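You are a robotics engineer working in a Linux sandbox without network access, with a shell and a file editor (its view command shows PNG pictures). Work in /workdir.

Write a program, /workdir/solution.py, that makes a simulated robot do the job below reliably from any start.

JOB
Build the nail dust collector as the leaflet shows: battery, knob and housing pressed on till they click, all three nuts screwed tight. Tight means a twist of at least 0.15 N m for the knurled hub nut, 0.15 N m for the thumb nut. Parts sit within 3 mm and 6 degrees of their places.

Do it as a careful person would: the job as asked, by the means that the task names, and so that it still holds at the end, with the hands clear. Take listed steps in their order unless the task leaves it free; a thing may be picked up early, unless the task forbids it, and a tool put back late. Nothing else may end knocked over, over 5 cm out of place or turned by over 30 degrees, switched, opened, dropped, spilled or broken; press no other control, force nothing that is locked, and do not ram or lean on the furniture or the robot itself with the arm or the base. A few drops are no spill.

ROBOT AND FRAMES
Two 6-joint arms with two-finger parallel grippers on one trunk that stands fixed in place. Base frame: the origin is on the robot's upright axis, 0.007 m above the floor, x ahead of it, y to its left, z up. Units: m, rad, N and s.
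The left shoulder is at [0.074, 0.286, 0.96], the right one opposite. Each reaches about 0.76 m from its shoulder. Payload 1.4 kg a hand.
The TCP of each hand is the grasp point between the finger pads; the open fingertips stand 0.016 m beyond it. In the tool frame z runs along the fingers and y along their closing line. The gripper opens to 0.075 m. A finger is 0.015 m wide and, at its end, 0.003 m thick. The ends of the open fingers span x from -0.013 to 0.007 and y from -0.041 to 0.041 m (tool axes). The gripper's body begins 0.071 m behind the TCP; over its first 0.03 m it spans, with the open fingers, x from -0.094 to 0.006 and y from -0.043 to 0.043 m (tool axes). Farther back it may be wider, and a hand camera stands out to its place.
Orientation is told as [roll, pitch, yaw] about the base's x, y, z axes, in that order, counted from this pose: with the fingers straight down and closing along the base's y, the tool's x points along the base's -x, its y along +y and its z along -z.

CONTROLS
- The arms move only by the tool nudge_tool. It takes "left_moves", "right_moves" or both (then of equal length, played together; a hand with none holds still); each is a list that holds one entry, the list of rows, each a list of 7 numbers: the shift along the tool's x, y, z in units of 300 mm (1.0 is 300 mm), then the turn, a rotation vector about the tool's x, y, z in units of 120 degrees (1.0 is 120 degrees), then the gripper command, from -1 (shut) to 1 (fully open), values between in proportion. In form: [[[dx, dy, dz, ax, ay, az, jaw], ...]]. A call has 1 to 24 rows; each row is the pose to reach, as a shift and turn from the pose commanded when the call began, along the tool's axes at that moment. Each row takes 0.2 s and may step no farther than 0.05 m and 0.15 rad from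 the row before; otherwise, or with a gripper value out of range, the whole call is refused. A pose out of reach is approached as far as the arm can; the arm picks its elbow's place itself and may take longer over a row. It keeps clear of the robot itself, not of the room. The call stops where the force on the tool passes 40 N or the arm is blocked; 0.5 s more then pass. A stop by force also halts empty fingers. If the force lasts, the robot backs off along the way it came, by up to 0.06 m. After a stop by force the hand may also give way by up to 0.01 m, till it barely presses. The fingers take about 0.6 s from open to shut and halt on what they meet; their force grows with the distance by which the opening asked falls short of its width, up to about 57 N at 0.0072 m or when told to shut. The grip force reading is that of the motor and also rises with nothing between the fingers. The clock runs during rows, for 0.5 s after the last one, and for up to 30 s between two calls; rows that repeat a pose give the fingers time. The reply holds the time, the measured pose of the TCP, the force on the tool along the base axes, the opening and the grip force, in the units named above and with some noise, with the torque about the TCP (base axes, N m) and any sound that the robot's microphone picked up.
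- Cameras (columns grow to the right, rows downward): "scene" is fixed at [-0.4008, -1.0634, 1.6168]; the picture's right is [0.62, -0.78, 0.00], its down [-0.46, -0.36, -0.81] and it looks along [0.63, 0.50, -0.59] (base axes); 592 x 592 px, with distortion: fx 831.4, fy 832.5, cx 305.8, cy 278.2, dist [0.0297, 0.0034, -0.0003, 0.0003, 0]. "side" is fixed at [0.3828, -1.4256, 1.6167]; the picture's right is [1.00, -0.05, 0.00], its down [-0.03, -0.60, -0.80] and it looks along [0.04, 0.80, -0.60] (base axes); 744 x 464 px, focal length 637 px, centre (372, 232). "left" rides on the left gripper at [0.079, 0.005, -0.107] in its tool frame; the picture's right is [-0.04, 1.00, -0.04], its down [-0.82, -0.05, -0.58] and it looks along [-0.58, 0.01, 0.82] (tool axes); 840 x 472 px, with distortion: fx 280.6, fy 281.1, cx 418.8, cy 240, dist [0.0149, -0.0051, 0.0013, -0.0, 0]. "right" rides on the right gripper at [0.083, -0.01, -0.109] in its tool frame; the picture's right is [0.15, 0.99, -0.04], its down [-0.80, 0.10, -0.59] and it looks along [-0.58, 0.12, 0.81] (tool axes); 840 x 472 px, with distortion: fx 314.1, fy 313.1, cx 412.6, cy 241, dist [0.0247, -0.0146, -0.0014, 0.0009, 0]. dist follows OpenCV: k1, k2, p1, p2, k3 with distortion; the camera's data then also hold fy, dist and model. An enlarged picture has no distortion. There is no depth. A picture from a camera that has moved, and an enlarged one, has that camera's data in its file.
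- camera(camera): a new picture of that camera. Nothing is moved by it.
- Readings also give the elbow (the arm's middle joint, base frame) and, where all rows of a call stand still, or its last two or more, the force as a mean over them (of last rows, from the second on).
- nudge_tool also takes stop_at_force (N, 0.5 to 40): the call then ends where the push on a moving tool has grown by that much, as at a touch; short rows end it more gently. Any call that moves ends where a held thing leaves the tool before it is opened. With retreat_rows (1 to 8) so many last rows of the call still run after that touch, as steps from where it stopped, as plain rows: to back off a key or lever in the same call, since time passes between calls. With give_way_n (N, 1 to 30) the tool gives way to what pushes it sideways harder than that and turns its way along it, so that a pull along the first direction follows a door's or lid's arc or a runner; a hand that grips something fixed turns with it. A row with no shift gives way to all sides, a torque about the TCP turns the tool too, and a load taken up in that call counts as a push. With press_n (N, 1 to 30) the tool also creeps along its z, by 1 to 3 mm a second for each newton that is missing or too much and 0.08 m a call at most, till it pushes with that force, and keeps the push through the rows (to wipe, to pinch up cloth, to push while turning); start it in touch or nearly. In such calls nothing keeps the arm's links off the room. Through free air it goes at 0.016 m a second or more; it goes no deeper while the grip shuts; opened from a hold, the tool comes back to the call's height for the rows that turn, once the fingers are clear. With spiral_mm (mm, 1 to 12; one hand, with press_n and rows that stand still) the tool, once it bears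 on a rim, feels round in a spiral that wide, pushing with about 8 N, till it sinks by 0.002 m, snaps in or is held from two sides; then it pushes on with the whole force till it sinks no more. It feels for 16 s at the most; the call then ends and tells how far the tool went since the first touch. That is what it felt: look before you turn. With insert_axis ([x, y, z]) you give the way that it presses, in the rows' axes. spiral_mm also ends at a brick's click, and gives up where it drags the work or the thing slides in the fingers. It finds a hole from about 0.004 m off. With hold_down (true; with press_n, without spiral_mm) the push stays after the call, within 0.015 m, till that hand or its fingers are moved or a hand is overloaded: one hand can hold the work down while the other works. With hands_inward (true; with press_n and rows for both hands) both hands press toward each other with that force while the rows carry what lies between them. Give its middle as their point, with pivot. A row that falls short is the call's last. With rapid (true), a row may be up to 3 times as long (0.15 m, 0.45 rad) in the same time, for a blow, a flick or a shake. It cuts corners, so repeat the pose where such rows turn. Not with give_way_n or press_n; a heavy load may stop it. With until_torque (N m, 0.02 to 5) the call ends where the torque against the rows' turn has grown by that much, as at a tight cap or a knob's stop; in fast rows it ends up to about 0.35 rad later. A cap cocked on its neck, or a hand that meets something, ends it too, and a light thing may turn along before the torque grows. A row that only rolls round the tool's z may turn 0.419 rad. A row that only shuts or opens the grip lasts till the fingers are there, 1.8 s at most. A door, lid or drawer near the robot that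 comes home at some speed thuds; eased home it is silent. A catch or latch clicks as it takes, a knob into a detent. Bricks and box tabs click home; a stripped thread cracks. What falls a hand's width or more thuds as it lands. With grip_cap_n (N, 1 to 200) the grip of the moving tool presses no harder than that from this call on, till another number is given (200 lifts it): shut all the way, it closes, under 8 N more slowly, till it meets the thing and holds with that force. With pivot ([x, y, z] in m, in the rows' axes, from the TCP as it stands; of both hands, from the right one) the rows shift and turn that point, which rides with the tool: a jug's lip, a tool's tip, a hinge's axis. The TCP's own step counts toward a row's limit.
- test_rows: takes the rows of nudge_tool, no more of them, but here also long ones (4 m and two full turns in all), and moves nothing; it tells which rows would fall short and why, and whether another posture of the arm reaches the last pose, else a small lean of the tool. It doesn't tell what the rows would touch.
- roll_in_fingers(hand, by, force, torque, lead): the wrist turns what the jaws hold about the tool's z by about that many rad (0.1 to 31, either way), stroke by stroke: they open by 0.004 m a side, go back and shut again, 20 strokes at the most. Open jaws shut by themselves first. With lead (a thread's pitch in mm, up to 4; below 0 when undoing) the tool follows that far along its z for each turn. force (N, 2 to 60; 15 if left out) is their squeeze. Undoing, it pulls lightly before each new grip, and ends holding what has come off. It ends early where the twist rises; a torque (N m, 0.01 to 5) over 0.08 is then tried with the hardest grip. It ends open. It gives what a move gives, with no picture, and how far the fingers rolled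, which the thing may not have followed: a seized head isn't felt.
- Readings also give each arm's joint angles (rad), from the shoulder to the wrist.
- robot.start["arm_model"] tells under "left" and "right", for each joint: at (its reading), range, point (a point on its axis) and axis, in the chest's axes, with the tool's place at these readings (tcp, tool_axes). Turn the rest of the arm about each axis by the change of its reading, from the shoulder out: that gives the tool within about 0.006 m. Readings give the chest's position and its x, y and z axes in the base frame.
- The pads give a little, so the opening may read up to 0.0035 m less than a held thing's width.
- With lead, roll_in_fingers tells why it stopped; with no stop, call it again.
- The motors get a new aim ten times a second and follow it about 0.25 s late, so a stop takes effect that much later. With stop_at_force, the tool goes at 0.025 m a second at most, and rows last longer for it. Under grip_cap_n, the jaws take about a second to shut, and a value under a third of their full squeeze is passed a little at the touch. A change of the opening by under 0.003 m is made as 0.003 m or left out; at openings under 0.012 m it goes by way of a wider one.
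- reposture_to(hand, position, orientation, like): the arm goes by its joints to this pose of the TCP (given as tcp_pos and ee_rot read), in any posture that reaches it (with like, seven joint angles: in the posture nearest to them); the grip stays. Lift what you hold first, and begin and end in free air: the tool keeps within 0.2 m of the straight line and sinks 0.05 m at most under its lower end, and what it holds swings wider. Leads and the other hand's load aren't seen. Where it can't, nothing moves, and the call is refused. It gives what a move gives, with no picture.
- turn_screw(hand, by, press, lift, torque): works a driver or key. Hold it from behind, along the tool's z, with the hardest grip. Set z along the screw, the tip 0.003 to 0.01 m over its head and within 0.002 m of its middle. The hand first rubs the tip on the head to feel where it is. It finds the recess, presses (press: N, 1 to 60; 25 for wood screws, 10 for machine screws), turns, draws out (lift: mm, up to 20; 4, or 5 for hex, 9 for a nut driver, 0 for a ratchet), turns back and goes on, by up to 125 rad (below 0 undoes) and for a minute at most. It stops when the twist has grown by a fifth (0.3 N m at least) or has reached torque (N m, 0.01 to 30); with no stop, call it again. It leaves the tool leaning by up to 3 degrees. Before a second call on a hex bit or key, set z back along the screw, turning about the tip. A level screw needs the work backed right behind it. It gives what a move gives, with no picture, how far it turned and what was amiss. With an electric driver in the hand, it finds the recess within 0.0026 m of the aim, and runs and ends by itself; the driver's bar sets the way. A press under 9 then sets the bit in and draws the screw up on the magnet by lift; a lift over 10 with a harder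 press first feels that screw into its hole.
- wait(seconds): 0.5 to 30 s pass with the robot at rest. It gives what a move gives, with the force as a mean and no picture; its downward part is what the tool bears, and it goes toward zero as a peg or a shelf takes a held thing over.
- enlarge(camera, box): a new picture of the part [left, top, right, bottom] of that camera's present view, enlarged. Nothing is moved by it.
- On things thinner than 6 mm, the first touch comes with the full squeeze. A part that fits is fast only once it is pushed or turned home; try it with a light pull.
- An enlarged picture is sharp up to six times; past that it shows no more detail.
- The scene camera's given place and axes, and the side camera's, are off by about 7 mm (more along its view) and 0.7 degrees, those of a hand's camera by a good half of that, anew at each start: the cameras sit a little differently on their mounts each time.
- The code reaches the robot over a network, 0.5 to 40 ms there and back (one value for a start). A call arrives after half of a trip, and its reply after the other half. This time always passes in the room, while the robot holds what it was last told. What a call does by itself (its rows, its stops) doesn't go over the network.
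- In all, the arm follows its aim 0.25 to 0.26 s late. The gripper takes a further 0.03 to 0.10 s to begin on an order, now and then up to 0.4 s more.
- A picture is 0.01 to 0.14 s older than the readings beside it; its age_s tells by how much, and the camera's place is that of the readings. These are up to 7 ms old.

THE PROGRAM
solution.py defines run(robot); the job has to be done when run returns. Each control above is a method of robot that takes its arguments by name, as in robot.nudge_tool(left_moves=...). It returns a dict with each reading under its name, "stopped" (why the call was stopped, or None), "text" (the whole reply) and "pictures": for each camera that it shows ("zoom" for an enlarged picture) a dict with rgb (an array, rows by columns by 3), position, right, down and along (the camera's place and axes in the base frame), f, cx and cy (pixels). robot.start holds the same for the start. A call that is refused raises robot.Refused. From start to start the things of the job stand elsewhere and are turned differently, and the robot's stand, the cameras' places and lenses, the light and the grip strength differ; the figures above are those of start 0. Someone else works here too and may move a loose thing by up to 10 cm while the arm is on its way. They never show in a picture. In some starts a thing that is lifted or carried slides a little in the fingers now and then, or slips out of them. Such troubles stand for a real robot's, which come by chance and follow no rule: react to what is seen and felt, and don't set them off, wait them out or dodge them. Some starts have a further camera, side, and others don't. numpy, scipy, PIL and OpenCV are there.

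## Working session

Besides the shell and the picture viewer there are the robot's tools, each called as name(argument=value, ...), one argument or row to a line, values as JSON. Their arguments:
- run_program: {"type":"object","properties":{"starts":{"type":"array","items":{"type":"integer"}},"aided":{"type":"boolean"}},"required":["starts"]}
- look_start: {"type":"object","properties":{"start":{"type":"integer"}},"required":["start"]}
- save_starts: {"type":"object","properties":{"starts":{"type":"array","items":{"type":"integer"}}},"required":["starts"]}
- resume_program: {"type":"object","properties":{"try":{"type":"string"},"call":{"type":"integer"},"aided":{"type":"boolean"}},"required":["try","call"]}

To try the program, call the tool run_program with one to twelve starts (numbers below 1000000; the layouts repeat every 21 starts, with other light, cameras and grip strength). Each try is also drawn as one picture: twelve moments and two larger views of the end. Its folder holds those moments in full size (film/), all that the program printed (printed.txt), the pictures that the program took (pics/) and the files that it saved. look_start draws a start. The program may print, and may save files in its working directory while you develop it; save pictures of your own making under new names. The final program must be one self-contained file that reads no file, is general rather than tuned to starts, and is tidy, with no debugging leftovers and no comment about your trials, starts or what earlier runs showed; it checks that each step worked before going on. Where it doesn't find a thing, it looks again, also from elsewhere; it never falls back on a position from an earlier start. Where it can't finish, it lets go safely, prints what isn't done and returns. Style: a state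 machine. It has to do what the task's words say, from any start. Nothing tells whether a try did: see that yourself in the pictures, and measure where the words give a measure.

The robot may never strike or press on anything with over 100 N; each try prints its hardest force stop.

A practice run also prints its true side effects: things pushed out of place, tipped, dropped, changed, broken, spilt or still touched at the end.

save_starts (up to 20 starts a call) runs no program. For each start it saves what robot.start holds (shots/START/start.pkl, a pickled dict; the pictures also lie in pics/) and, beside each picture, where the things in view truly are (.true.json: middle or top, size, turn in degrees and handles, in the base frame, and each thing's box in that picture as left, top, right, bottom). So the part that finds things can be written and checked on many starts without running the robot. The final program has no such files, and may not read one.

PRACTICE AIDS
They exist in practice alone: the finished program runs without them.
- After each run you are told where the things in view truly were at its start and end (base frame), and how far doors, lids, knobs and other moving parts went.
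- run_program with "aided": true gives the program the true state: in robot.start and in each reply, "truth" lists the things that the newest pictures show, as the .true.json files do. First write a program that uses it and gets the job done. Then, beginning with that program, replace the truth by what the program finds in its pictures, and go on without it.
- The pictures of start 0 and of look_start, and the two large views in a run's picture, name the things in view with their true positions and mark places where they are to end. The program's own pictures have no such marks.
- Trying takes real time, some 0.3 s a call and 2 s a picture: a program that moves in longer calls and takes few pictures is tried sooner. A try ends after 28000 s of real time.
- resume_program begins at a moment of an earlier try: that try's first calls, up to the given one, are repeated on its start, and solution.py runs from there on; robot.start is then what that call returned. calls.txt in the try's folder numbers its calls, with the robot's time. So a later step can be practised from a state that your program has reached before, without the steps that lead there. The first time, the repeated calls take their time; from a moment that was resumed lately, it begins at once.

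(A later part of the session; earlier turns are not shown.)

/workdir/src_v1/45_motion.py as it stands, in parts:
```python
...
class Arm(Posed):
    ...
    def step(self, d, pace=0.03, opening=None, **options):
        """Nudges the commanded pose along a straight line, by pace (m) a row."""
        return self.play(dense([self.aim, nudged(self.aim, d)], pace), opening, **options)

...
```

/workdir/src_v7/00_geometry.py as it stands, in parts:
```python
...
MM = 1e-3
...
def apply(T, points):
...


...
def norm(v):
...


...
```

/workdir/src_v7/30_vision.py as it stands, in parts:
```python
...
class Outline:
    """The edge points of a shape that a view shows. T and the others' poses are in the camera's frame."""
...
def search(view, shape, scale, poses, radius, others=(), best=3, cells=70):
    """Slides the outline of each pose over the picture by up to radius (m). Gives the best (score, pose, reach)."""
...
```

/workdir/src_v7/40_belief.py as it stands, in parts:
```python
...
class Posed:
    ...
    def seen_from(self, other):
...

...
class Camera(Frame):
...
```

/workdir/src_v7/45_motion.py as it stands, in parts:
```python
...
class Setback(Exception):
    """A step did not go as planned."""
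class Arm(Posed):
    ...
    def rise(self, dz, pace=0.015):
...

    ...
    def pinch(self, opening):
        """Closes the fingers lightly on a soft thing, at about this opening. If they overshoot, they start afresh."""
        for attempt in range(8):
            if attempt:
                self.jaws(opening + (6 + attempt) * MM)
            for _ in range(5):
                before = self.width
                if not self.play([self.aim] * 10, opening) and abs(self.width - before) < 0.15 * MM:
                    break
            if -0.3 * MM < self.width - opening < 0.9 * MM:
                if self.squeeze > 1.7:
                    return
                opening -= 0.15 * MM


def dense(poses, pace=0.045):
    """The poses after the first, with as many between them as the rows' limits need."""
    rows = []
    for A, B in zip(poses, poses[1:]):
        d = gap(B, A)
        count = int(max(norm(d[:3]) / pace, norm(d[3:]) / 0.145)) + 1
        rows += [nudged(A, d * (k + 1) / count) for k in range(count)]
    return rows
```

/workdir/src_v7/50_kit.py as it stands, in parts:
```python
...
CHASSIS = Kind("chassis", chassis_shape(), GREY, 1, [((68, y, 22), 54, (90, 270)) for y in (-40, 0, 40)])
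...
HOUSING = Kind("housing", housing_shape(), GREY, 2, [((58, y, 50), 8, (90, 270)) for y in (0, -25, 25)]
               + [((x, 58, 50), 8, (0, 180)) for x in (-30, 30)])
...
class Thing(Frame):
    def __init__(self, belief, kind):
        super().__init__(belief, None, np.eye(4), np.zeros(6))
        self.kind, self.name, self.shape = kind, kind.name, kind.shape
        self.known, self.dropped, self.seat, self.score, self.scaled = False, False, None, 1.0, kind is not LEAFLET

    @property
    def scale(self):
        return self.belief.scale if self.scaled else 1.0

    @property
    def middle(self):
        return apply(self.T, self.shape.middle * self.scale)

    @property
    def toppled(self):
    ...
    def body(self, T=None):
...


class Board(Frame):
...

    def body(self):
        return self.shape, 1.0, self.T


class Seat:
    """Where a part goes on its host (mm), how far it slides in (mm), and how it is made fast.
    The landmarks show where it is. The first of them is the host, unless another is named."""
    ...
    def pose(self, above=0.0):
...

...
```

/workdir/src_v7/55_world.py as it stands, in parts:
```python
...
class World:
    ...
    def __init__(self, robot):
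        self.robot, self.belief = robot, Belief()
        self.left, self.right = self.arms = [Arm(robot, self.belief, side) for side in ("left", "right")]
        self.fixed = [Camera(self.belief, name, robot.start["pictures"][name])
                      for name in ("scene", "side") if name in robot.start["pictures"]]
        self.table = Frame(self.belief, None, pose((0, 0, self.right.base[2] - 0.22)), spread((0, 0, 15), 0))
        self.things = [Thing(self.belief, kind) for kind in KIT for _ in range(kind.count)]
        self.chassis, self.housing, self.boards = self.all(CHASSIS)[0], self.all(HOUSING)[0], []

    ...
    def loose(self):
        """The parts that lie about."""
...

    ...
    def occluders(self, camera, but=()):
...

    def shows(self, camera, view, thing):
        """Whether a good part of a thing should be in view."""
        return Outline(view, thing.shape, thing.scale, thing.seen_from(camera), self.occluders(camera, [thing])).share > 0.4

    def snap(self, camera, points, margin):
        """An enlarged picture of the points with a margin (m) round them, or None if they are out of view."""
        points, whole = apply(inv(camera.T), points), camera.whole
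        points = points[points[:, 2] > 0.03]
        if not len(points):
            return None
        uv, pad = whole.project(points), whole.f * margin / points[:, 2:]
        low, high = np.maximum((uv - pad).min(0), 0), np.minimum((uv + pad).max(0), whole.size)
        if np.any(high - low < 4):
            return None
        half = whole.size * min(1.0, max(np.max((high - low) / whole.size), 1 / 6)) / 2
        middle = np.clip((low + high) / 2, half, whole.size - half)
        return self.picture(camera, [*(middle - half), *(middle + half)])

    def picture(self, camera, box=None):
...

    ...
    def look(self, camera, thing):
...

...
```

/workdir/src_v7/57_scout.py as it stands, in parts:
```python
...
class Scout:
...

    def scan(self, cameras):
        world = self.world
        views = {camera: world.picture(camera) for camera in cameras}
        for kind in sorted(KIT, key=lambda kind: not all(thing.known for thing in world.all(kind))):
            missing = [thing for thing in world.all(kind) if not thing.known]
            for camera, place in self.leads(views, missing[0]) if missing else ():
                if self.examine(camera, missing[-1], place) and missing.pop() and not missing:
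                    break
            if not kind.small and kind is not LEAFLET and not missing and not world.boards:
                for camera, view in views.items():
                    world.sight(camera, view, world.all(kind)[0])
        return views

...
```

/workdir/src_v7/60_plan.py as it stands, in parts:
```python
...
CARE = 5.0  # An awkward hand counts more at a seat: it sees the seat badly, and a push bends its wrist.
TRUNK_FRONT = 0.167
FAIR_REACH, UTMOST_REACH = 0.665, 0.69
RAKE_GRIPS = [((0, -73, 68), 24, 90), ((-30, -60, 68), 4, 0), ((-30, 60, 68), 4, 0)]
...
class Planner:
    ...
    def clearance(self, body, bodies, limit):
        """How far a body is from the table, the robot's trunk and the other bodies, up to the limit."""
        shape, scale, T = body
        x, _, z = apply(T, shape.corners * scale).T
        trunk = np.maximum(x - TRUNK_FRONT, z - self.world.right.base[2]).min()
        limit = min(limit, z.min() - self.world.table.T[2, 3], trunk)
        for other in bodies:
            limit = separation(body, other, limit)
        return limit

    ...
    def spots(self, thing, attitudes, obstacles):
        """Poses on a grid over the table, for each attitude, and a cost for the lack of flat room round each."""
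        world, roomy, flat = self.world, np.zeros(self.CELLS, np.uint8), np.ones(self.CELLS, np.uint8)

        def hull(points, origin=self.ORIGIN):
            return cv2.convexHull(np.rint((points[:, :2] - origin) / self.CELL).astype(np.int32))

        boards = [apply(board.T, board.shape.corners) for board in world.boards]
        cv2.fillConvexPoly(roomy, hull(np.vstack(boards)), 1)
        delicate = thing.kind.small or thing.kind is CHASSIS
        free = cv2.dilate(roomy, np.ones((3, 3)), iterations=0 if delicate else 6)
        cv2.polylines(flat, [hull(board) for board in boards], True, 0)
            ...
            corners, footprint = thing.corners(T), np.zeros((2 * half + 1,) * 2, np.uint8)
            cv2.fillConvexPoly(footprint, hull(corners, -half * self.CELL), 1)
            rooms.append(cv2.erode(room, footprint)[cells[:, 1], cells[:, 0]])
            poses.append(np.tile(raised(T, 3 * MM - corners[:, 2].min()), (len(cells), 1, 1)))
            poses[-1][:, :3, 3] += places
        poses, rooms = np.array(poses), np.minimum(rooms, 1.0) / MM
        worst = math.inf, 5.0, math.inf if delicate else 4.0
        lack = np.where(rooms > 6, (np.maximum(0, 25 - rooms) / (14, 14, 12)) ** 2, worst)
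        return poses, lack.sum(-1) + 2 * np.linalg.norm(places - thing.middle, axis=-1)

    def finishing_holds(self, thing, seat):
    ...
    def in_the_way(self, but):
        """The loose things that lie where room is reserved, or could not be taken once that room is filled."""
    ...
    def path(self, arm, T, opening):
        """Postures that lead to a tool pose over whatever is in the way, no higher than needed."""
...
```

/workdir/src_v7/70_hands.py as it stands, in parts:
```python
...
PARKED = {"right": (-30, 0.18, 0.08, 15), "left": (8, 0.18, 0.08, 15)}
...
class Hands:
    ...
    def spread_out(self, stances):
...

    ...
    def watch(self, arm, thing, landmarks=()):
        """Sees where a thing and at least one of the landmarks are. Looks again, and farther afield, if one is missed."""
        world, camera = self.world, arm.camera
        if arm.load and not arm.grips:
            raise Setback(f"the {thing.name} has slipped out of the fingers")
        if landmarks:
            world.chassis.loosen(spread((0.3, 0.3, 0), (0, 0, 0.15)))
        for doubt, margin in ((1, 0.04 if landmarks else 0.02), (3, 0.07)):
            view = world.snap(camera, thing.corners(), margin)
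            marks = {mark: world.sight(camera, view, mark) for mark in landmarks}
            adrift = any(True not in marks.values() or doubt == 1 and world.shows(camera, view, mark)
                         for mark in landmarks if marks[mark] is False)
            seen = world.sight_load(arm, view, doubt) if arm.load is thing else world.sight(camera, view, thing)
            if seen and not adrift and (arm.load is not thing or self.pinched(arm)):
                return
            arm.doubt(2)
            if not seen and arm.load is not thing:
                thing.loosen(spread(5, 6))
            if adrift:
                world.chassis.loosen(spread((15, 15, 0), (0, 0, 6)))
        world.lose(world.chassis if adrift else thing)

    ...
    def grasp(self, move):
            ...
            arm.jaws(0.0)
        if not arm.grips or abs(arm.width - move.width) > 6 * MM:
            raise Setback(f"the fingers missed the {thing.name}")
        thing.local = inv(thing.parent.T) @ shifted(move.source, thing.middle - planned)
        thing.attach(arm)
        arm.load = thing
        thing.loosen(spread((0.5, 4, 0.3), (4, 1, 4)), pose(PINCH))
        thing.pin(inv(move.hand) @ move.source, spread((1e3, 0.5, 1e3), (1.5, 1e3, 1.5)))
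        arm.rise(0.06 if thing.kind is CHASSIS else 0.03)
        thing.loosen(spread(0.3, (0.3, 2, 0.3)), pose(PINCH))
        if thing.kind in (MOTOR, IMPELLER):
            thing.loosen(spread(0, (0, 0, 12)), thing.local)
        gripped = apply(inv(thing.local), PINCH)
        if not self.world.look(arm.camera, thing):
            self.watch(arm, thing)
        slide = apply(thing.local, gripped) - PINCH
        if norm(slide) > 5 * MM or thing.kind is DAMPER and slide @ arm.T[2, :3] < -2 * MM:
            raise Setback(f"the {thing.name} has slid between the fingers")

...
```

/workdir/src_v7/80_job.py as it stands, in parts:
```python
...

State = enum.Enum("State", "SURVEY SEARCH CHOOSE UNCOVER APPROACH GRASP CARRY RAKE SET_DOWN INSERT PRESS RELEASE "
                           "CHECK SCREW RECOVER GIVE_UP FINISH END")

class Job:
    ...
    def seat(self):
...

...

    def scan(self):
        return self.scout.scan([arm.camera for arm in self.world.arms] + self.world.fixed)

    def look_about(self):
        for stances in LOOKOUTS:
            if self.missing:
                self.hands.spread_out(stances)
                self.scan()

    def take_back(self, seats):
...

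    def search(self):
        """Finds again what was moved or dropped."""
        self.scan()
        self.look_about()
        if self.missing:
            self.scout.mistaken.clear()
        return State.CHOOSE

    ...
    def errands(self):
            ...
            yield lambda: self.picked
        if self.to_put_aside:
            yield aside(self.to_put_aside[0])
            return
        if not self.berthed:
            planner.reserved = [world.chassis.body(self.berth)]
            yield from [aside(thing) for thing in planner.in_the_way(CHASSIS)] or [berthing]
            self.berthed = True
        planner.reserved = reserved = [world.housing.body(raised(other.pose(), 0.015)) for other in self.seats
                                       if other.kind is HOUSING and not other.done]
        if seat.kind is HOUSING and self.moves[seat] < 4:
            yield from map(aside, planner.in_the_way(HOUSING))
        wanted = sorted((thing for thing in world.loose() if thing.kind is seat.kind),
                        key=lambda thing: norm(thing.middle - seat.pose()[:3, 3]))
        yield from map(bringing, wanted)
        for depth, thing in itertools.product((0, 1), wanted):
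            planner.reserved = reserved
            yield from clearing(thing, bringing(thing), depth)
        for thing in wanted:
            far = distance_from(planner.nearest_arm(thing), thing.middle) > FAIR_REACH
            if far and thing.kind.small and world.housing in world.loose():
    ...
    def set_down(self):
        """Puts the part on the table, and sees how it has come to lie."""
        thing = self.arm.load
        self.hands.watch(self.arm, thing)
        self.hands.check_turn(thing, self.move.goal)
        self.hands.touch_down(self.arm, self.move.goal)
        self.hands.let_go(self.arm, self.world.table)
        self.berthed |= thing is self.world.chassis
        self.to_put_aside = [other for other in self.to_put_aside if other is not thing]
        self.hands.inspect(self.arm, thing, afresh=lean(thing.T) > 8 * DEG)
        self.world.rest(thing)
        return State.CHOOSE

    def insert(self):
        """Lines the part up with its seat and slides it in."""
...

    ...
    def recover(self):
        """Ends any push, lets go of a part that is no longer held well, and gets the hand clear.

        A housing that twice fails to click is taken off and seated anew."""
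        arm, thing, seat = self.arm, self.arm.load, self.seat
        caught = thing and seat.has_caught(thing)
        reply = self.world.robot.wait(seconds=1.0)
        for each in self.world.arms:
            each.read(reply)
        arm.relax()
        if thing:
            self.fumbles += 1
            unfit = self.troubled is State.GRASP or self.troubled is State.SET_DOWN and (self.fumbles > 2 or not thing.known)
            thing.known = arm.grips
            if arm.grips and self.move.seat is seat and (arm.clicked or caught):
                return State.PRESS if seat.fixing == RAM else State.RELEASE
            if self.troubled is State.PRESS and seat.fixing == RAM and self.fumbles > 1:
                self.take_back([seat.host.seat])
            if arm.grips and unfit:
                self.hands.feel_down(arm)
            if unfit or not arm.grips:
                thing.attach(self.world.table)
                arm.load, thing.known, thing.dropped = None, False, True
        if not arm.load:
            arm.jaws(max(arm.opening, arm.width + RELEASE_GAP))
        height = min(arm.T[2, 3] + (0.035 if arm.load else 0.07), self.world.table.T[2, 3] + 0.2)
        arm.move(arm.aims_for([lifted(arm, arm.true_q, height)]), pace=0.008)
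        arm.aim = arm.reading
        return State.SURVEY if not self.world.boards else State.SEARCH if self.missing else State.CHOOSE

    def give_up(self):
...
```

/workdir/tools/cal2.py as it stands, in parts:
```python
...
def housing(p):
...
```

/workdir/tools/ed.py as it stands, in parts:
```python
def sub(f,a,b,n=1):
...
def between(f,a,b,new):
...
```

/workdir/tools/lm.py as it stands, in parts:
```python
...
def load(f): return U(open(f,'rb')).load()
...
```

```bash
cd /workdir && export OMP_NUM_THREADS=1 && ./lg 043_347 640 672 | cut -c1-140
```

```text
640 p233  mv r 3 F [0.0 0.1 1.4] w 68.4 0.1 z 0.7656 
641 p233  mv r 3 F [0.1 -0.4 -1.1] w 68.4 0.1 z 0.7878 
642 p233  mv r 1 F [0.1 0.1 -0.2] w 68.4 0.1 z 0.7877 
643 p234  sight r grille ok 0.90 sh 0.62 su 0 [-0.9 1.5 -0.7 1.9 2. -7.7] err [4.8 -0.3 -2.1] tilt 0/0 
643 p234  STATE choose filter scale 0.990 cpu 72 real 1501 
643 p234  STATE approach filter filter right cost 4.8 seat r 0.59 tilt 28 w 3 
644 p234  mv r 18 F [-2.4 0.4 -0.7] w 18.7 0.0 z 0.8463 
645 p234  mv r 1 F [-2.8 -0.4 -0.7] w 18.7 0.0 z 0.8463 
646 p235  exam right filter ok 0.90 sh 0.43 [652.8 -285.6 755.] err [7.2 -0.8 -1.5] tilt 0/0 
647 p235  mv r 5 F [0.4 1.0 -0.3] w 18.7 0.0 z 0.8044 
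648 p236  sight r filter ok 0.88 sh 0.56 su 0 [0.4 -1.3 0.3 0.7 -0.4 3.7] err [7.6 -1.9 -1.8] tilt 0/0 
648 p236  STATE grasp filter 
649 p236  mv r 6 F [-2.8 0.5 1.7] w 18.7 0.0 z 0.7722 
650 p237  sight r filter ok 0.88 sh 0.59 su 0 [0.7 0. 0.2 -1.2 1.3 0.6] err [7.5 -2. -2.] tilt 0/0 
651 p237  mv r 3 F [2.6 0.5 1.8] w 18.7 0.0 z 0.7691 
652 p237  mv r 1 F [1.3 0.1 -0.8] w 1.9 56.8 z 0.7692 
653 p237  mv r 3 F [-5.1 -0.8 -0.3] w 1.9 56.7 z 0.7983 
654 p238  sight r filter ok 0.84 sh 0.64 su 0 [-0.5 -0.1 -0.3 2.5 -0.2 1.6] err [7.2 -1.5 -2.9] tilt 0/0 
654 p238  STATE carry filter filter right cost 3.8 seat r 0.59 tilt 28 w 2 
655 p238  mv r 14 F [0.7 0.5 -0.1] w 1.9 57.1 z 0.8679 
655 p238  STATE insert filter 
656 p239  sight r housing NO 0.89 sh 0.04 su 1 [0. 0. 0. 0. 0. 0.] err [6.3 -0.1 -0.7] tilt 0/0 
656 p239  sight r chassis NO 0.32 sh 0.03 su 0 [0. 0. 0. 0. 0. 0.] err [6.1 -0.4 -1.3] tilt 0/0 
656 p239  held filter ok 0.83/0.84 err [8.7 -0.8 -0.7] tilt 1/0 
657 p240  sight r housing NO 0.78 sh 0.03 su 0 [0. 0. 0. 0. 0. 0.] err [6.3 -0.1 -0.7] tilt 0/0 
657 p240  sight r chassis NO 0.37 sh 0.03 su 10 [0. 0. 0. 0. 0. 0.] err [6.1 -0.4 -1.3] tilt 0/0 
657 p240  held filter ok 0.84/0.84 err [8.7 -0.8 -0.7] tilt 1/0 
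657 p240  SETBACK insert the chassis is not where it was expected 
657 p240  STATE recover filter 
658 p240  mv r 0 F [0.3 -0.2 0.1] w 1.9 57.2 z 0.8679 
659 p240  mv r 2 F [-1.1 -1.2 -0.2] w 1.9 56.7 z 0.8687 
660 p240  mv r 5 F [-0.4 0.3 -0.5] w 1.9 56.8 z 0.901 
660 p240  STATE search filter 
665 p245  exam scene chassis ok 0.62 sh 0.39 [477.4 -90.1 778.1] err [7.2 0. -0.7] tilt 0/0 
665 p245  STATE choose filter scale 0.990 cpu 86 real 1559 
665 p245  STATE carry filter filter right cost 4.0 seat r 0.47 tilt 28 w 2 
666 p245  mv r 4 F [0.7 -0.6 0.6] w 1.9 57.3 z 0.8671 
666 p245  STATE insert filter 
667 p246  sight r housing NO 0.90 sh 0.05 su 1 [0. 0. 0. 0. 0. 0.] err [7.1 0.6 -0.4] tilt 1/0 
667 p246  sight r chassis NO 0.22 sh 0.03 su 2 [0. 0. 0. 0. 0. 0.] err [7.2 0. -0.7] tilt 0/0 
667 p246  held filter ok 0.83/0.84 err [8. -0.1 -1.2] tilt 0/1 
668 p247  sight r housing NO 0.92 sh 0.05 su 0 [0. 0. 0. 0. 0. 0.] err [7.1 0.6 -0.4] tilt 1/0 
668 p247  sight r chassis NO 0.28 sh 0.03 su 0 [0. 0. 0. 0. 0. 0.] err [7.2 0. -0.7] tilt 0/0 
668 p247  held filter ok 0.84/0.84 err [8. -0.1 -1.2] tilt 0/1 
668 p247  SETBACK insert the chassis is not where it was expected 
668 p247  STATE recover filter 
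669 p247  mv r 0 F [0.7 -0.2 -0.4] w 1.9 57.0 z 0.8671 
670 p247  mv r 2 F [0.3 -0.2 -0.8] w 1.9 56.6 z 0.8674 
671 p247  mv r 5 F [3.5 2.7 -0.3] w 1.9 56.9 z 0.9017 
671 p247  STATE search filter 
```

```bash
cd /workdir && python - <<'E'
import glob,re,collections
for d in sorted(glob.glob('runs/0[34]*/my.txt')):
    cur=None; out=[]
    for l in open(d):
        if 'STATE carry' in l:
            cur=[l.split('cost')[1].strip(),[]] if 'carry filter filter' in l and ' seat ' in l else None
            if cur: out.append(cur)
        if 'STATE release' in l: cur=None
        m=re.search(r'sight . housing (\w+) ([\d.]+) sh ([\d.]+)',l)
        if m and cur: cur[1].append(float(m[3]))
    for a,b in out:
        if b and min(b)<0.13: print(d[5:17],a,b)
E
```

```text
038_start315 1.9 seat r 0.56 tilt 21 w 2 [0.08, 0.22, 0.22, 0.23, 0.23, 0.24, 0.3, 0.44]
043_start347 3.8 seat r 0.59 tilt 28 w 2 [0.04, 0.03]
043_start347 4.0 seat r 0.47 tilt 28 w 2 [0.05, 0.05]
```

```bash
cd /workdir && python - <<'E'
import glob,re,collections,numpy as np
F=collections.defaultdict(list); W=[]
for d in sorted(glob.glob('runs/0[234]*/my.txt')):
    kind=None; last=None; ing=False
    for l in open(d):
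        if 'STATE' in l:
            if 'STATE carry' in l and ing and last: F[' '.join(l.split(' cost')[0].split()[-2:-1])].append((last,d[5:17]))
            ing='STATE grasp' in l
        m=re.search(r'mv . (\d+) F \[(.*?)\].* w ([\d.]+) ([\d.]+)',l)
        if m:
            last=float(m[2].split(',')[2])
            if ing and m[1]=='10' and 12<float(m[3])<16 and float(m[4])>5: W.append((d[5:17],l.split()[0],m[3],m[4]))
for k,v in F.items():
    v.sort(); print(k,len(v),np.percentile([a for a,_ in v],[1,10,50,99]),v[:4])
print(len(W),W[:40])
E
```

```text
motor 167 [-3.3   -2.6   -1.7   -0.532] [(-3.4, '042_start350'), (-3.3, '026_start236'), (-3.3, '028_start305'), (-3.3, '034_start260')]
knob 165 [-2.48 -2.   -1.    0.6 ] [(-2.9, '021_start167'), (-2.8, '025_start235'), (-2.3, '024_start197'), (-2.3, '034_start266')]
chassis 45 [-10.     -9.56   -8.9    -6.752] [(-10.0, '021_start158'), (-10.0, '025_start242'), (-9.9, '020_start140'), (-9.9, '026_start252')]
battery 324 [-3.654 -2.8   -2.    -0.4  ] [(-11.3, '024_start197'), (-11.2, '024_start197'), (-3.7, '021_start154'), (-3.7, '022_start181')]
damper 775 [-2.6 -1.8 -1.   0.6] [(-9.6, '043_start368'), (-2.8, '026_start236'), (-2.8, '038_start326'), (-2.7, '021_start150')]
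impeller 175 [-2.426 -1.86  -1.1    0.226] [(-2.7, '026_start234'), (-2.5, '024_start192'), (-2.4, '024_start222'), (-2.4, '026_start243')]
nut 450 [-2.551 -2.    -1.2    0.351] [(-3.0, '043_start365'), (-2.8, '021_start155'), (-2.7, '042_start354'), (-2.6, '021_start158')]
housing 216 [-3.785 -3.1   -2.3   -0.83 ] [(-4.0, '034_start265'), (-3.8, '028_start303'), (-3.8, '035_start287'), (-3.7, '022_start172')]
grille 283 [-2.9   -2.1   -1.4   -0.064] [(-3.1, '026_start236'), (-2.9, '023_start203'), (-2.9, '042_start350'), (-2.9, '042_start355')]
filter 149 [-2.4 -1.9 -1.1  0.5] [(-2.5, '028_start305'), (-2.4, '025_start245'), (-2.4, '038_start325'), (-2.4, '038_start328')]
15 [('024_start223', '[164', '12.7', '5.1'), ('028_start307', '[146', '12.8', '5.1'), ('042_start349', '[169', '12.1', '7.9'), ('043_start368', '[270', '13.1', '10.2'), ('043_start368', '[271', '13.1', '9.6'), ('043_start368', '[273', '13.0', '15.1'), ('043_start368', '[274', '13.0', '14.7'), ('043_start368', '[276', '13.0', '14.9'), ('043_start368', '[277', '13.0', '15.5'), ('043_start368', '[279', '13.0', '12.7'), ('043_start368', '[280', '13.0', '11.6'), ('043_start368', '[329', '12.1', '11.3'), ('043_start368', '[330', '12.1', '10.5'), ('043_start368', '[435', '12.2', '57.4'), ('043_start368', '[436', '12.2', '56.8')]
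```

```bash
cd /workdir && export OMP_NUM_THREADS=1 && sed -n 1,50p src/25_parts.py && cat tools/ed.py && cat dr
```

```text
# ---------------------------------------------------------------- the kit, in mm at its nominal size

FAN_X, POST, PLATE_TOP, POD_TOP, BAY_FLOOR, STUD_Y = -28, 40, 12, 32.9, 19, 71
BAY, KNOB_SHAFT = (68, 26), (68.2, -36)


def span(half, middle=0.0):
    return middle - half, middle + half


def quarter_turns(x=0.0, first=0.0):
    return [pose((x, 0, 0), rot_z(first + k * math.pi / 2)) for k in range(4)]


def chassis_shape():
    s = Shape(2.5)
    s.box(span(94), span(64), (0, 2), SLATE, edges="")
    s.box(span(100), span(70), (1, PLATE_TOP - 0.1), SLATE, 3.4)
    s.box((41, 95.3), span(58.9), (PLATE_TOP - 0.5, POD_TOP), GREY, 0.4, edges="y")
    s.box((46.15, 90.15), span(64.05), (PLATE_TOP - 0.5, POD_TOP), GREY, 0.4, edges="x")
    for x, y in itertools.product((46.15, 90.15), span(58.9)):
        s.cylinder(x, y, (PLATE_TOP, POD_TOP), 5.15, GREY, edges="z")
    s.patch((49.8, 85.4), (2.4, 48.4), POD_TOP, HOLE)
    s.pin(*KNOB_SHAFT, (POD_TOP, 43.7))
    for place in quarter_turns(FAN_X):
        s.pin(*apply(place, (POST, POST, 0))[:2], (PLATE_TOP, 33.75))
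        foot, shoulder, ridge = (apply(place, rectangle(span(x, 55.55), span(y), z))
                                 for x, y, z in ((2.12, 19.85, PLATE_TOP), (2.12, 19.85, 17.5), (0.97, 19.1, 20.75)))
        s.prism(foot, shoulder, WHITE, edges="bz")
        s.prism(shoulder, ridge, WHITE, edges="tz")
    return s.done()


def housing_shape():
    s = Shape(3)
    for k, place in enumerate(quarter_turns()):
        s.box((58, 62), span(62), (0, 72), GREY, 0.5, "yz" if k % 2 else "y", place)
        s.box((54, 58), span(40), (59, 62), GREY, 0.0, "", place)
        for i in range(-4, 5):
            s.patch((-28.4, -6.7), span(2.4, 11.05 * i), 62, BLACK, place @ pose(R=rot_y(math.pi / 2)))
    for k in (-1, 1):
        s.box(span(12), (k * 61, k * 80), (62, 72), GREY, 1.0)
        s.pin(0, k * STUD_Y, (72, 88.7))
    return s.done()


def filter_shape():
    s = Shape(2.5)
def sub(f,a,b,n=1):
    s=open(f).read(); assert a in s,(f,a); open(f,'w').write(s.replace(a,b) if n==0 else s.replace(a,b,n))
def between(f,a,b,new):
    s=open(f).read(); i=s.index(a); j=s.index(b,i) if b else len(s); open(f,'w').write(s[:i]+new+s[j:])
cd /workdir; cat src/*.py > tools/lib.py; export OMP_NUM_THREADS=1; a=${1:-0}; b=${2:-20}; (python tools/dry.py $(seq $a 2 $b) > /tmp/a.txt 2>&1 &  python tools/dry.py $(seq $((a+1)) 2 $b) >/tmp/b.txt 2>&1; wait); cat /tmp/a.txt /tmp/b.txt | grep -v "is built" | uniq -c | cut -c6-170
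```

```bash
cd /workdir && export OMP_NUM_THREADS=1 && python - <<'E'
import sys; sys.path.insert(0,'tools')
from ed import *
P='src/60_plan.py'; J='src/80_job.py'; H='src/70_hands.py'; W='src/55_world.py'; K='src/50_kit.py'; M='src/45_motion.py'
sub(P,"TRUNK_FRONT = 0.167\n","TRUNK_FRONT, TRUNK_SIDE = 0.167, 0.49\n")
sub(P,"""        x, _, z = apply(T, shape.corners * scale).T
        trunk = np.maximum(x - TRUNK_FRONT, z - self.world.right.base[2]).min()
""","""        x, y, z = apply(T, shape.corners * scale).T
        trunk = np.max([x - TRUNK_FRONT, np.abs(y) - TRUNK_SIDE, z - self.world.right.base[2]], 0).min()
""")
sub(P,'''        """Poses on a grid over the table, for each attitude, and a cost for the lack of flat room round each."""''',
'''        """Poses on a grid over the table, for each attitude, and a cost for the lack of flat room round each.

        It costs more to put a thing where it has been put before, since that did not help."""''')
sub(P,"""        return poses, lack.sum(-1) + 2 * np.linalg.norm(places - thing.middle, axis=-1)
""","""        stale = sum(2 * (np.linalg.norm((places - stop)[:, :2], axis=-1) < 0.04) for stop in thing.stops)
        return poses, lack.sum(-1) + stale + 2 * np.linalg.norm(places - thing.middle, axis=-1)
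""")
sub(K,"""        self.kind, self.name, self.shape = kind, kind.name, kind.shape
""","""        self.kind, self.name, self.shape, self.stops = kind, kind.name, kind.shape, []
""")
sub(K,"""    @property
    def mouth(self):""","""    def body(self):
        \"\"\"The room that its part needs. The housing's is reckoned up to its studs.\"\"\"
        return self.kind.shape, self.host.scale, self.pose(0.015 * (self.kind is HOUSING))

    @property
    def mouth(self):""")
sub(J,"""        self.berthed |= thing is self.world.chassis
""","""        thing.stops.append(thing.middle)
        self.berthed |= thing is self.world.chassis
""")
between(J,"        planner.reserved = reserved = [world.housing.body(raised","        wanted = sorted(","""        planner.reserved = [seat.body()]
        blockers = planner.in_the_way(seat.kind) if self.moves[seat] < 4 + self.setbacks[seat] else []
        planner.reserved = reserved = [other.body() for other in self.seats if other.kind is HOUSING and not other.done]
        yield from map(aside, blockers)
""")
between(J,"    def search(self):","        self.scan()\n        self.look_about()","""    def recount(self):
        \"\"\"Sees whether the loose parts are still where they were. One that was moved may be what hinders a step.\"\"\"
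        world = self.world
        self.hands.spread_out(PARKED)
        for thing in world.loose():
            thing.known = thing is self.arm.load or any(world.look(camera, thing) for camera in world.cameras)
        return State.SEARCH

    def search(self):
        \"\"\"Finds again what was moved or dropped.\"\"\"
""")
sub(J,"SURVEY SEARCH CHOOSE UNCOVER APPROACH GRASP CARRY RAKE SET_DOWN INSERT PRESS RELEASE \"\n                           \"CHECK","SURVEY RECOUNT SEARCH CHOOSE UNCOVER APPROACH GRASP CARRY RAKE SET_DOWN INSERT PRESS \"\n                           \"RELEASE CHECK")
sub(J,"""    def scan(self):
        return self.scout.scan([arm.camera for arm in self.world.arms] + self.world.fixed)

""","")
sub(J,"self.scan()","self.scout.scan()",0)
sub('src/57_scout.py',"""    def scan(self, cameras):
        world = self.world
        views = {camera: world.picture(camera) for camera in cameras}""","""    def scan(self):
        \"\"\"Seeks all that is missing with every camera.\"\"\"
        world = self.world
        views = {camera: world.picture(camera) for camera in world.cameras}""")
sub(W,"""        self.fixed = [Camera(self.belief, name, robot.start["pictures"][name])
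                      for name in ("scene", "side") if name in robot.start["pictures"]]
""","""        self.cameras = [arm.camera for arm in self.arms] + [Camera(self.belief, name, robot.start["pictures"][name])
                                                            for name in ("scene", "side") if name in robot.start["pictures"]]
""")
sub(J,"""        return State.SURVEY if not self.world.boards else State.SEARCH if self.missing else State.CHOOSE
""","""        if not self.world.boards:
            return State.SURVEY
        return State.RECOUNT if self.setbacks[seat] % 3 == 2 else State.SEARCH if self.missing else State.CHOOSE
""")
between(W,"    def shows(self","    def snap(","""    def share_in_view(self, camera, view, thing):
        others = self.occluders(camera, [thing])
        return Outline(view, thing.shape, thing.scale, thing.seen_from(camera), others).share if view else 0.0

""")
between(H,"            adrift = any(True not","            seen = world.sight_load","""            plain = 0.1 if True not in marks.values() else 0.4 * doubt
            adrift = any(marks[mark] is False and world.share_in_view(camera, view, mark) > plain for mark in landmarks)
""")
sub(H,"""        arm.rise(0.06 if thing.kind is CHASSIS else 0.03)
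""","""        arm.rise(0.06 if thing.kind is CHASSIS else 0.03)
        if arm.force[2] < -self.TOUCH and thing.kind is not CHASSIS:
            raise Setback(f"the {thing.name} is caught on something")
""")
between(M,"            if -0.3 * MM < self.width","\n\ndef dense","""            if self.width > opening - 0.3 * MM:
                if 1.7 < self.squeeze < 8:
                    return
                opening += 0.4 * MM if self.squeeze > 1.7 else -0.15 * MM
""")
E
grep -n "fixed\b\|\.shows\|\.scan" tools/*.py exp/*.py src/*.py | grep -v "^tools/lib" | cut -c1-150; cat tools/dry.py
```

```text
tools/cal.py:22:def refine(build,p,V,fixed=(),sched=(6,5,4,4,3,3,3),prior=1.0):
tools/cal.py:24:        sh=build(p); keys=[k for k in p if k not in fixed]; alt=[]
tools/cal.py:78:    refine(chassis,p,V,fixed=('cone','top','cm'),sched=(6,5,4,4,3,3,3,3,3))
tools/cal2.py:62:    print(kind,len(V)); b,p,fx=M[kind]; refine(b,p,V,fixed=tuple(fx),sched=(6,5,4,3,3))
tools/dry.py:79:Scout.scan=scan2; Scout.map_table=lambda s,v:None
tools/emu.py:24:        return {c.name:c for c in w.fixed+[a.camera for a in w.arms]}[p['cam']]
tools/shapefit.py:3:def refine(build,p,V,fixed=(),sched=(10,8,6,5,4,3,3),prior=3.0):
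tools/shapefit.py:5:        sh=build(p); keys=[k for k in p if k not in fixed]; alt=[]
tools/tscan.py:17:        if not n or n[-1]<16: V=sc.scan(cams); n.append(sum(t.known for t in w.things))
tools/tscan.py:18:    ks=(6,3)+ks[2:]; cams=[e.goto(w,k) for k in ks]; V=sc.scan(cams); sc.map_table(V); b,t_,o=sc.votes(V)
exp/s1.py:17:    for cam in w.fixed: tiles(robot, cam, 3)
exp/sol016.py:1067:        self.fixed = [Camera(self.belief, name, robot.start["pictures"][name])
exp/sol016.py:1916:        return self.scout.scan([arm.camera for arm in self.world.arms] + self.world.fixed)
exp/sol016.py:1922:                self.scan()
exp/sol016.py:1930:        self.scan()
exp/sol016.py:1938:        self.scout.map_table(self.scan())
exp/sol016.py:1945:        self.scan()
exp/sol020.py:1095:        self.fixed = [Camera(self.belief, name, robot.start["pictures"][name])
exp/sol020.py:1996:        return self.scout.scan([arm.camera for arm in self.world.arms] + self.world.fixed)
exp/sol020.py:2002:                self.scan()
exp/sol020.py:2010:        self.scan()
exp/sol020.py:2018:        self.scout.map_table(self.scan())
exp/sol020.py:2025:        self.scan()
src/60_plan.py:268:        fixed = world.bodies([*world.loose(), *world.boards, *self.ignored])
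src/60_plan.py:278:            needs = [(thing, raised(thing.T, 5 * MM), boards + fixed, 2 * MM),
src/60_plan.py:279:                     (housing, T, boards, 0.5 * MM), (housing, T, fixed, 9 * MM)]
src/80_job.py:50:                self.scout.scan()
src/80_job.py:66:        self.scout.scan()
src/80_job.py:74:        self.scout.map_table(self.scout.scan())
src/80_job.py:89:        self.scout.scan()
"""dry run of the state machine with a perfect kinematic robot and no vision"""
import sys,os,time; sys.path.insert(0,'/workdir/tools')
os.makedirs('/tmp/dry',exist_ok=True); os.chdir('/tmp/dry')
import emu,lib; from emu import *
exec(open('/workdir/exp/dev.py').read(),lib.__dict__)
class Fake:
    class Refused(Exception): pass
    def __init__(s,e): s.start=e.start; s.t=0; s.width={'left':.075,'right':.075}; s.hits=[]; s.turn=0
    def reply(s,**k):
        r=dict(s.start); r.update(pictures={},time=s.t,stopped=None,truth=None)
        for h,T in s.T.items():
            R=T[:3,:3]@rot_y(-math.pi); r[h+'_tcp_pos']=T[:3,3].round(5).tolist(); r[h+'_ee_rot']=[math.atan2(R[2,1],R[2,2]),-math.asin(R[2,0]),math.atan2(R[1,0],R[0,0])]
            r[h+'_gripper_width']=s.width[h]; r[h+'_contact_force']=[0,0,0]; r[h+'_grip_force']=5; r[h+'_ft_torque']=[0,0,.28]
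        r.update(k); return r
    def wait(s,seconds): return s.reply()
    def nudge_tool(s,**kw):
        h='left' if 'left_moves' in kw else 'right'; rows=kw[h+'_moves'][0]; J=lib.JOB; w=J.world; arm=getattr(w,h); assert len(rows)<=24; prev=np.eye(4); k={}; lim=3 if kw.get('rapid') else 1
        for r in rows:
            S=pose(np.array(r[:3])*.3,rot_exp(np.array(r[3:6])*120*DEG)); d=gap(S,prev); prev=S; assert norm(d[:3])<.05*lim and norm(d[3:])<.15*lim
            c=J.planner.clearance((hand_shape(round(max(s.width[h],(r[6]+1)/2*.075)/MM)),1.,s.cmd[h]@S),w.bodies([arm.load,J.move.thing]),.01)
            if c<0 and not (arm.load and arm.force[2]>1): s.hits.append((lib.REC.n,round(float(c)*1e3,1)))
        s.t+=.2*len(rows)+.5; s.T[h]=s.cmd[h]=s.cmd[h]@S; o=(r[6]+1)/2*.075
        if not arm.load or o>s.width[h]: s.width[h]=o or (.022 if J.seat.thing else J.move.width)
        if arm.load:
            X=s.T[h]@arm.load.local; seat=J.move.seat
            if seat: pen=seat.pose(.006*(seat.fixing==THREAD))[2,3]-X[2,3] if norm((seat.pose()-X)[:2,3])<.01 else 0
            else: pen=w.ground(X[None,:3,3],w.things)[0]-arm.load.corners(X)[:,2].min()
            if pen>0: s.T[h]=raised(s.T[h],pen); k[h+'_contact_force']=[0,0,round(pen*1700,1)]
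            if pen>.008: k['heard']='snap'
        if 'until_torque' in kw:
            n=J.seat.thing; n.local[2,3]-=min(.004,J.seat.misfit(n)[1])
            if J.seat.misfit(n)[1]<.001: s.T[h]=s.cmd[h]=s.cmd[h]@inv(S); k['stopped']='torque'
        return s.reply(**k)
World.look=lambda s,c,thing:True
Hands.watch=lambda s,a,t,l=():None
World.find_fingers=lambda s,a:True
World.rest=lambda s,t:None
Frame.pin=lambda s,l,sg:None
def inspect(s,arm,t,afresh):
    w=s.world
    if lean(t.T)<30*DEG and t.parent is w.table and getattr(t,'moved',0):
        T=t.T; t.local=inv(w.table.T)@pose([*T[:2,3],w.ground(T[None,:3,3],w.things)[0]],rot_exp(unit(np.cross(T[:3,2],UP))*lean(T))@T[:3,:3])
Hands.inspect=inspect
_lg=Hands.let_go
def lg(s,arm,b): arm.load.moved=1; _lg(s,arm,b)
Hands.let_go=lg
def scan(s,cams):
    w=s.world
    if w.chassis.known: return
    ch=[t for t in e.truth if 'chassis' in t['name']][0]; w.table.local[2,3]=ch['foot_top_z'][0]; w.belief.scale=ch['size'][0]/.2
    if st>20:
        w.belief.scale=rng.uniform(.92,1.03); off=rng.normal(0,.005,3); w.table.local[2,3]+=off[2]
        for t in e.truth: t['centre']=t['centre']+off
    for t in e.truth:
        k=TRUE.get(t['name'])
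        if 'board' in t['name']:
            B=Board(w.belief,t['size'][0]); B.put(w.table,pose([*t['centre'][:2],w.table.T[2,3]],rot_z(t['yaw']*DEG)),spread(1,1)); w.boards.append(B)
        free=[x for x in w.all(k) if not x.known]
        if not free: continue
        R=rot_z(t['yaw']*DEG)
        if t['tilt']>20: R=rot_z(rng.uniform(0,7))@rot_y(t['tilt']*DEG)@rot_z(rng.integers(4)*math.pi/2)
        free[0].put(w.table,pose(np.array(t['centre'])-R@k.shape.middle*w.belief.scale,R),spread(1,1)); free[0].known=True
    L=w.all(LEAFLET)[0]
    if not L.known:
        import pickle; W=pickle.load(open(f'/tmp/world{105+st%21}.pkl','rb'))[0]; X=[t for t in W.things if t.name=='leaflet'][0]
        if X.known and st%21 not in (6,12): L.put(w.table,shifted(X.T,w.chassis.middle-W.all(W.things[4].kind)[0].middle),spread(1,1)); L.known=True
    if len(w.boards)<2:
        import pickle; W=pickle.load(open(f'/tmp/world{105+st%21}.pkl','rb'))[0]; d=w.chassis.middle-W.all(W.things[4].kind)[0].middle
        for b in W.boards:
            if all(norm((b.T-x.T)[:2,3])>.1 for x in w.boards):
                B=Board(w.belief,2*b.half); B.put(w.table,pose([*(b.T[:3,3]+d)[:2],w.table.T[2,3]],rot_z(heading(b.T[:3,0]))),spread(1,1)); w.boards.append(B)
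def scan2(s,cams):
    w=s.world; new=not w.chassis.known; scan(s,cams)
    if new and st>20:
        t=[w.chassis,*w.loose()][rng.integers(15)]; H=cv2.convexHull(np.vstack([apply(b.T,b.shape.corners) for b in w.boards])[:,:2].astype(np.float32))
        for _ in range(50):
            T=shifted(t.T,rot_z(rng.uniform(0,7))[:,0]*rng.uniform(.03,.1)); m=apply(T,t.shape.middle); g=w.ground(t.corners(T),w.things); T=raised(T,g.max()-t.corners(T)[:,2].min())
            if np.ptp(g)<.002 and cv2.pointPolygonTest(H,m[:2].tolist(),True)>0 and min(distance_from(a,m) for a in w.arms)<.62 and all(separation(t.body(T),b,.02)>.015 for b in w.bodies([t,*w.boards])): t.local=inv(w.table.T)@T; break
Scout.scan=scan2; Scout.map_table=lambda s,v:None
from top import top
_rec=Job.recover
def rec(s):
    if sum(s.setbacks.values())==1: cv2.imwrite(f'/tmp/dry/fail{st}.png',top(s.world,[(hand_shape(30),1,s.move.hand)] if s.move.arm else [],str(st)))
    return _rec(s)
Job.recover=rec
_sv=Job.survey
def sv(s):
    r=_sv(s); b=s.planner.berth(); cv2.imwrite(f'/tmp/dry/start{st}.png',top(s.world,[] if b is None else [s.world.chassis.body(b)],str(st))); return r
Job.survey=sv
Job.MOST_SETBACKS=2
for st in map(int,sys.argv[1:]):
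    os.makedirs(f'/tmp/dry/{st}',exist_ok=True); os.chdir(f'/tmp/dry/{st}'); rng=np.random.default_rng(st); t0=time.time()
    e=Emu(105+st%21); F=Fake(e); lib.JOB=J=Job(lib.Recorder(F)); F.T={a.side:a.reading for a in J.world.arms}; F.cmd=dict(F.T); J.run()
    L=[l.split('carry')[1].strip() for l in open('my.txt') if 'STATE carry' in l]; ch=[t for t in e.truth if 'chassis' in t['name']][0]
    print(st,'moves',len(L),'sim %.0f cpu %.0f'%(F.t,time.time()-t0),'r %.3f->%.3f'%(distance_from(J.world.right,np.array(ch['centre'])),distance_from(J.world.right,J.world.chassis.middle)),'hits',len(F.hits),min(F.hits,key=lambda h:h[1],default=''),
          ' '.join(l.split(' cost')[0].split()[-2][:4]+l.split(' cost')[0].split()[-1][0].upper() for l in L if 'seat' not in l),flush=True)
```

```bash
cd /workdir && export OMP_NUM_THREADS=1 && sed -i 's/def scan(s,cams)/def scan(s,cams=None)/; s/def scan2(s,cams)/def scan2(s,cams=None)/' tools/dry.py && python - <<'E'
import glob,pickle,re,os,collections,numpy as np
D=collections.defaultdict(dict)
for d in sorted(glob.glob('runs/0*')):
    if not os.path.exists(d+'/log.pkl'): continue
    st=int(re.findall(r'start(\d+)',d)[0]); r=pickle.load(open(d+'/log.pkl','rb'))[2]
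    for t in r.get('truth') or []:
        if 'chassis' in t['name'] and r['time']==0: D[st%21][st]=(*np.round(np.array(t['centre'])*1e3).astype(int).tolist(),t['yaw'])
for k in (0,8,11,15): print(k,D[k])
E
time ./dr 0 41
```

```text
0 {105: (565, -288, 754, -107.0), 231: (565, -288, 754, -107.0), 252: (565, -288, 754, -107.0), 273: (565, -288, 754, -107.0), 294: (565, -288, 754, -107.0), 315: (565, -288, 754, -107.0), 336: (565, -288, 754, -107.0), 357: (565, -288, 754, -107.0)}
8 {113: (458, -297, 767, -100.0), 1016: (458, -297, 767, -100.0), 155: (458, -297, 767, -100.0), 197: (458, -297, 767, -100.0), 239: (458, -297, 767, -100.0), 260: (458, -297, 767, -100.0), 365: (458, -297, 767, -100.0)}
11 {116: (573, -85, 758, -83.0), 158: (573, -85, 758, -83.0), 200: (573, -85, 758, -83.0), 242: (573, -85, 758, -83.0), 263: (573, -85, 758, -83.0), 326: (573, -85, 758, -83.0), 347: (573, -85, 758, -83.0), 368: (573, -85, 758, -83.0)}
15 {120: (500, 11, 755, -85.0), 162: (500, 11, 755, -85.0), 183: (500, 11, 755, -85.0), 225: (500, 11, 755, -85.0), 246: (500, 11, 755, -85.0), 267: (500, 11, 755, -85.0), 288: (500, 11, 755, -85.0), 330: (500, 11, 755, -85.0), 351: (500, 11, 755, -85.0)}
 1 0 moves 26 sim 761 cpu 23 r 0.505->0.430 hits 57 (322, -1.0) motoR nutR chasR battR dampR dampL impeR housR housR dampR grilR
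 1 2 moves 18 sim 608 cpu 15 r 0.447->0.447 hits 56 (195, -0.7) battR housL grilR
 1 4 moves 19 sim 637 cpu 15 r 0.426->0.426 hits 56 (339, -1.1) battR dampL housL grilR
 1 6 moves 21 sim 694 cpu 15 r 0.503->0.503 hits 56 (374, -1.2) battR dampL dampL impeL housL grilR
 1 8 moves 20 sim 680 cpu 17 r 0.398->0.398 hits 54 (415, -0.4) battR dampR motoL housL grilR
 1 10 moves 25 sim 772 cpu 24 r 0.540->0.439 hits 62 (275, -0.7) motoR chasR filtR knobR battR dampL filtR grilR grilR nutR
 1 12 moves 19 sim 652 cpu 14 r 0.448->0.448 hits 26 (398, -0.1) battR dampL dampL grilR
 1 14 moves 23 sim 739 cpu 21 r 0.528->0.528 hits 80 (103, -3.3) battR dampL dampL impeR housL grilR grilR filtR
 1 16 moves 19 sim 649 cpu 14 r 0.436->0.436 hits 14 (406, -0.1) battR dampL housL grilR
 1 18 moves 19 sim 637 cpu 17 r 0.589->0.479 hits 57 (227, -0.9) knobR chasR battR grilR
 1 20 moves 22 sim 729 cpu 15 r 0.484->0.484 hits 48 (444, -0.3) battR dampL dampL dampL impeR housL grilR
 1 22 moves 27 sim 802 cpu 22 r 0.544->0.447 hits 58 (287, -0.9) motoR knobR chasR battR dampL dampL dampL housL grilR grilR filtR nutR
 1 24 moves 20 sim 699 cpu 17 r 0.470->0.470 hits 82 (69, -2.8) battR dampL dampL dampL grilR
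 1 26 moves 18 sim 648 cpu 14 r 0.486->0.486 hits 4 (388, -0.0) battR dampL grilR
 1 28 moves 24 sim 754 cpu 21 r 0.519->0.446 hits 54 (475, -0.4) battR nutR chasR battR dampR dampR impeL housL grilR
 1 30 moves 20 sim 702 cpu 16 r 0.527->0.527 hits 56 (250, -0.7) battR dampR dampL dampL grilR
 1 32 moves 22 sim 730 cpu 20 r 0.560->0.472 hits 57 (379, -1.2) chasR battR dampL filtR grilR grilL nutR
 1 34 moves 18 sim 600 cpu 14 r 0.446->0.446 hits 56 (322, -1.1) battR housL grilR
 1 36 moves 17 sim 607 cpu 15 r 0.537->0.537 hits 56 (356, -1.3) battR grilR
 1 38 moves 23 sim 751 cpu 20 r 0.489->0.489 hits 0  battR dampL dampL dampL motoL impeR housL grilR
 1 40 moves 20 sim 684 cpu 18 r 0.451->0.451 hits 54 (418, -0.3) battR dampL housL grilR grilR
 1 1 moves 25 sim 772 cpu 22 r 0.552->0.461 hits 57 (270, -0.8) motoR knobR chasR battR dampL dampL housL grilR grilR filtR
 1 3 moves 21 sim 709 cpu 25 r 0.471->0.471 hits 75 (151, -0.7) battR dampL housL dampL dampR grilR
 1 5 moves 19 sim 663 cpu 14 r 0.497->0.497 hits 57 (230, -0.8) battR dampL nutR grilR
 1 7 moves 23 sim 721 cpu 18 r 0.518->0.446 hits 57 (402, -1.1) nutR chasR battR dampL dampL impeL housL grilR
 1 9 moves 19 sim 665 cpu 17 r 0.526->0.526 hits 56 (349, -1.2) battR dampR dampL grilR
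 1 11 moves 22 sim 726 cpu 22 r 0.556->0.459 hits 48 (449, -0.2) chasR battR dampL filtR grilR grilR nutR
 1 13 moves 18 sim 619 cpu 15 r 0.450->0.450 hits 54 (385, -0.5) battR housL grilR
 1 15 moves 17 sim 612 cpu 15 r 0.539->0.539 hits 0  battR grilR
 1 17 moves 23 sim 749 cpu 21 r 0.488->0.488 hits 56 (275, -0.7) battR dampL dampL dampL motoL impeR housL grilR
 1 19 moves 22 sim 700 cpu 19 r 0.457->0.457 hits 57 (382, -1.2) battR dampR dampL housL grilR grilR nutR
 1 21 moves 28 sim 815 cpu 26 r 0.513->0.430 hits 50 (521, -0.3) motoR battR nutR nutR chasR dampR dampL impeR housR housR dampR nutR grilR
 1 23 moves 18 sim 624 cpu 15 r 0.448->0.448 hits 36 (381, -0.2) battR housL grilR
 1 25 moves 19 sim 643 cpu 15 r 0.425->0.425 hits 56 (341, -1.2) battR dampL housL grilR
 1 27 moves 20 sim 680 cpu 16 r 0.509->0.509 hits 46 (421, -0.2) battR dampL impeL housL grilR
 1 29 moves 20 sim 663 cpu 16 r 0.398->0.445 hits 56 (352, -1.1) battR dampR motoL housL grilR
 1 31 moves 23 sim 760 cpu 24 r 0.542->0.445 hits 54 (471, -0.5) motoR chasR filtR knobR battR filtR grilR nutR
 1 33 moves 19 sim 655 cpu 15 r 0.445->0.445 hits 0  battR dampL dampL grilR
 1 35 moves 23 sim 725 cpu 22 r 0.533->0.533 hits 82 (100, -3.9) battR dampL dampL impeR housL grilR grilR filtR
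 1 37 moves 19 sim 650 cpu 14 r 0.433->0.433 hits 44 (397, -0.2) battR dampL housL grilR
 1 39 moves 19 sim 641 cpu 17 r 0.590->0.492 hits 10 (397, -0.0) knobR chasR battR grilR
 1 41 moves 22 sim 720 cpu 16 r 0.485->0.485 hits 54 (443, -0.5) battR dampL dampR dampL impeR housL grilR
real	6m26.282s
user	12m14.406s
sys	0m8.077s
```

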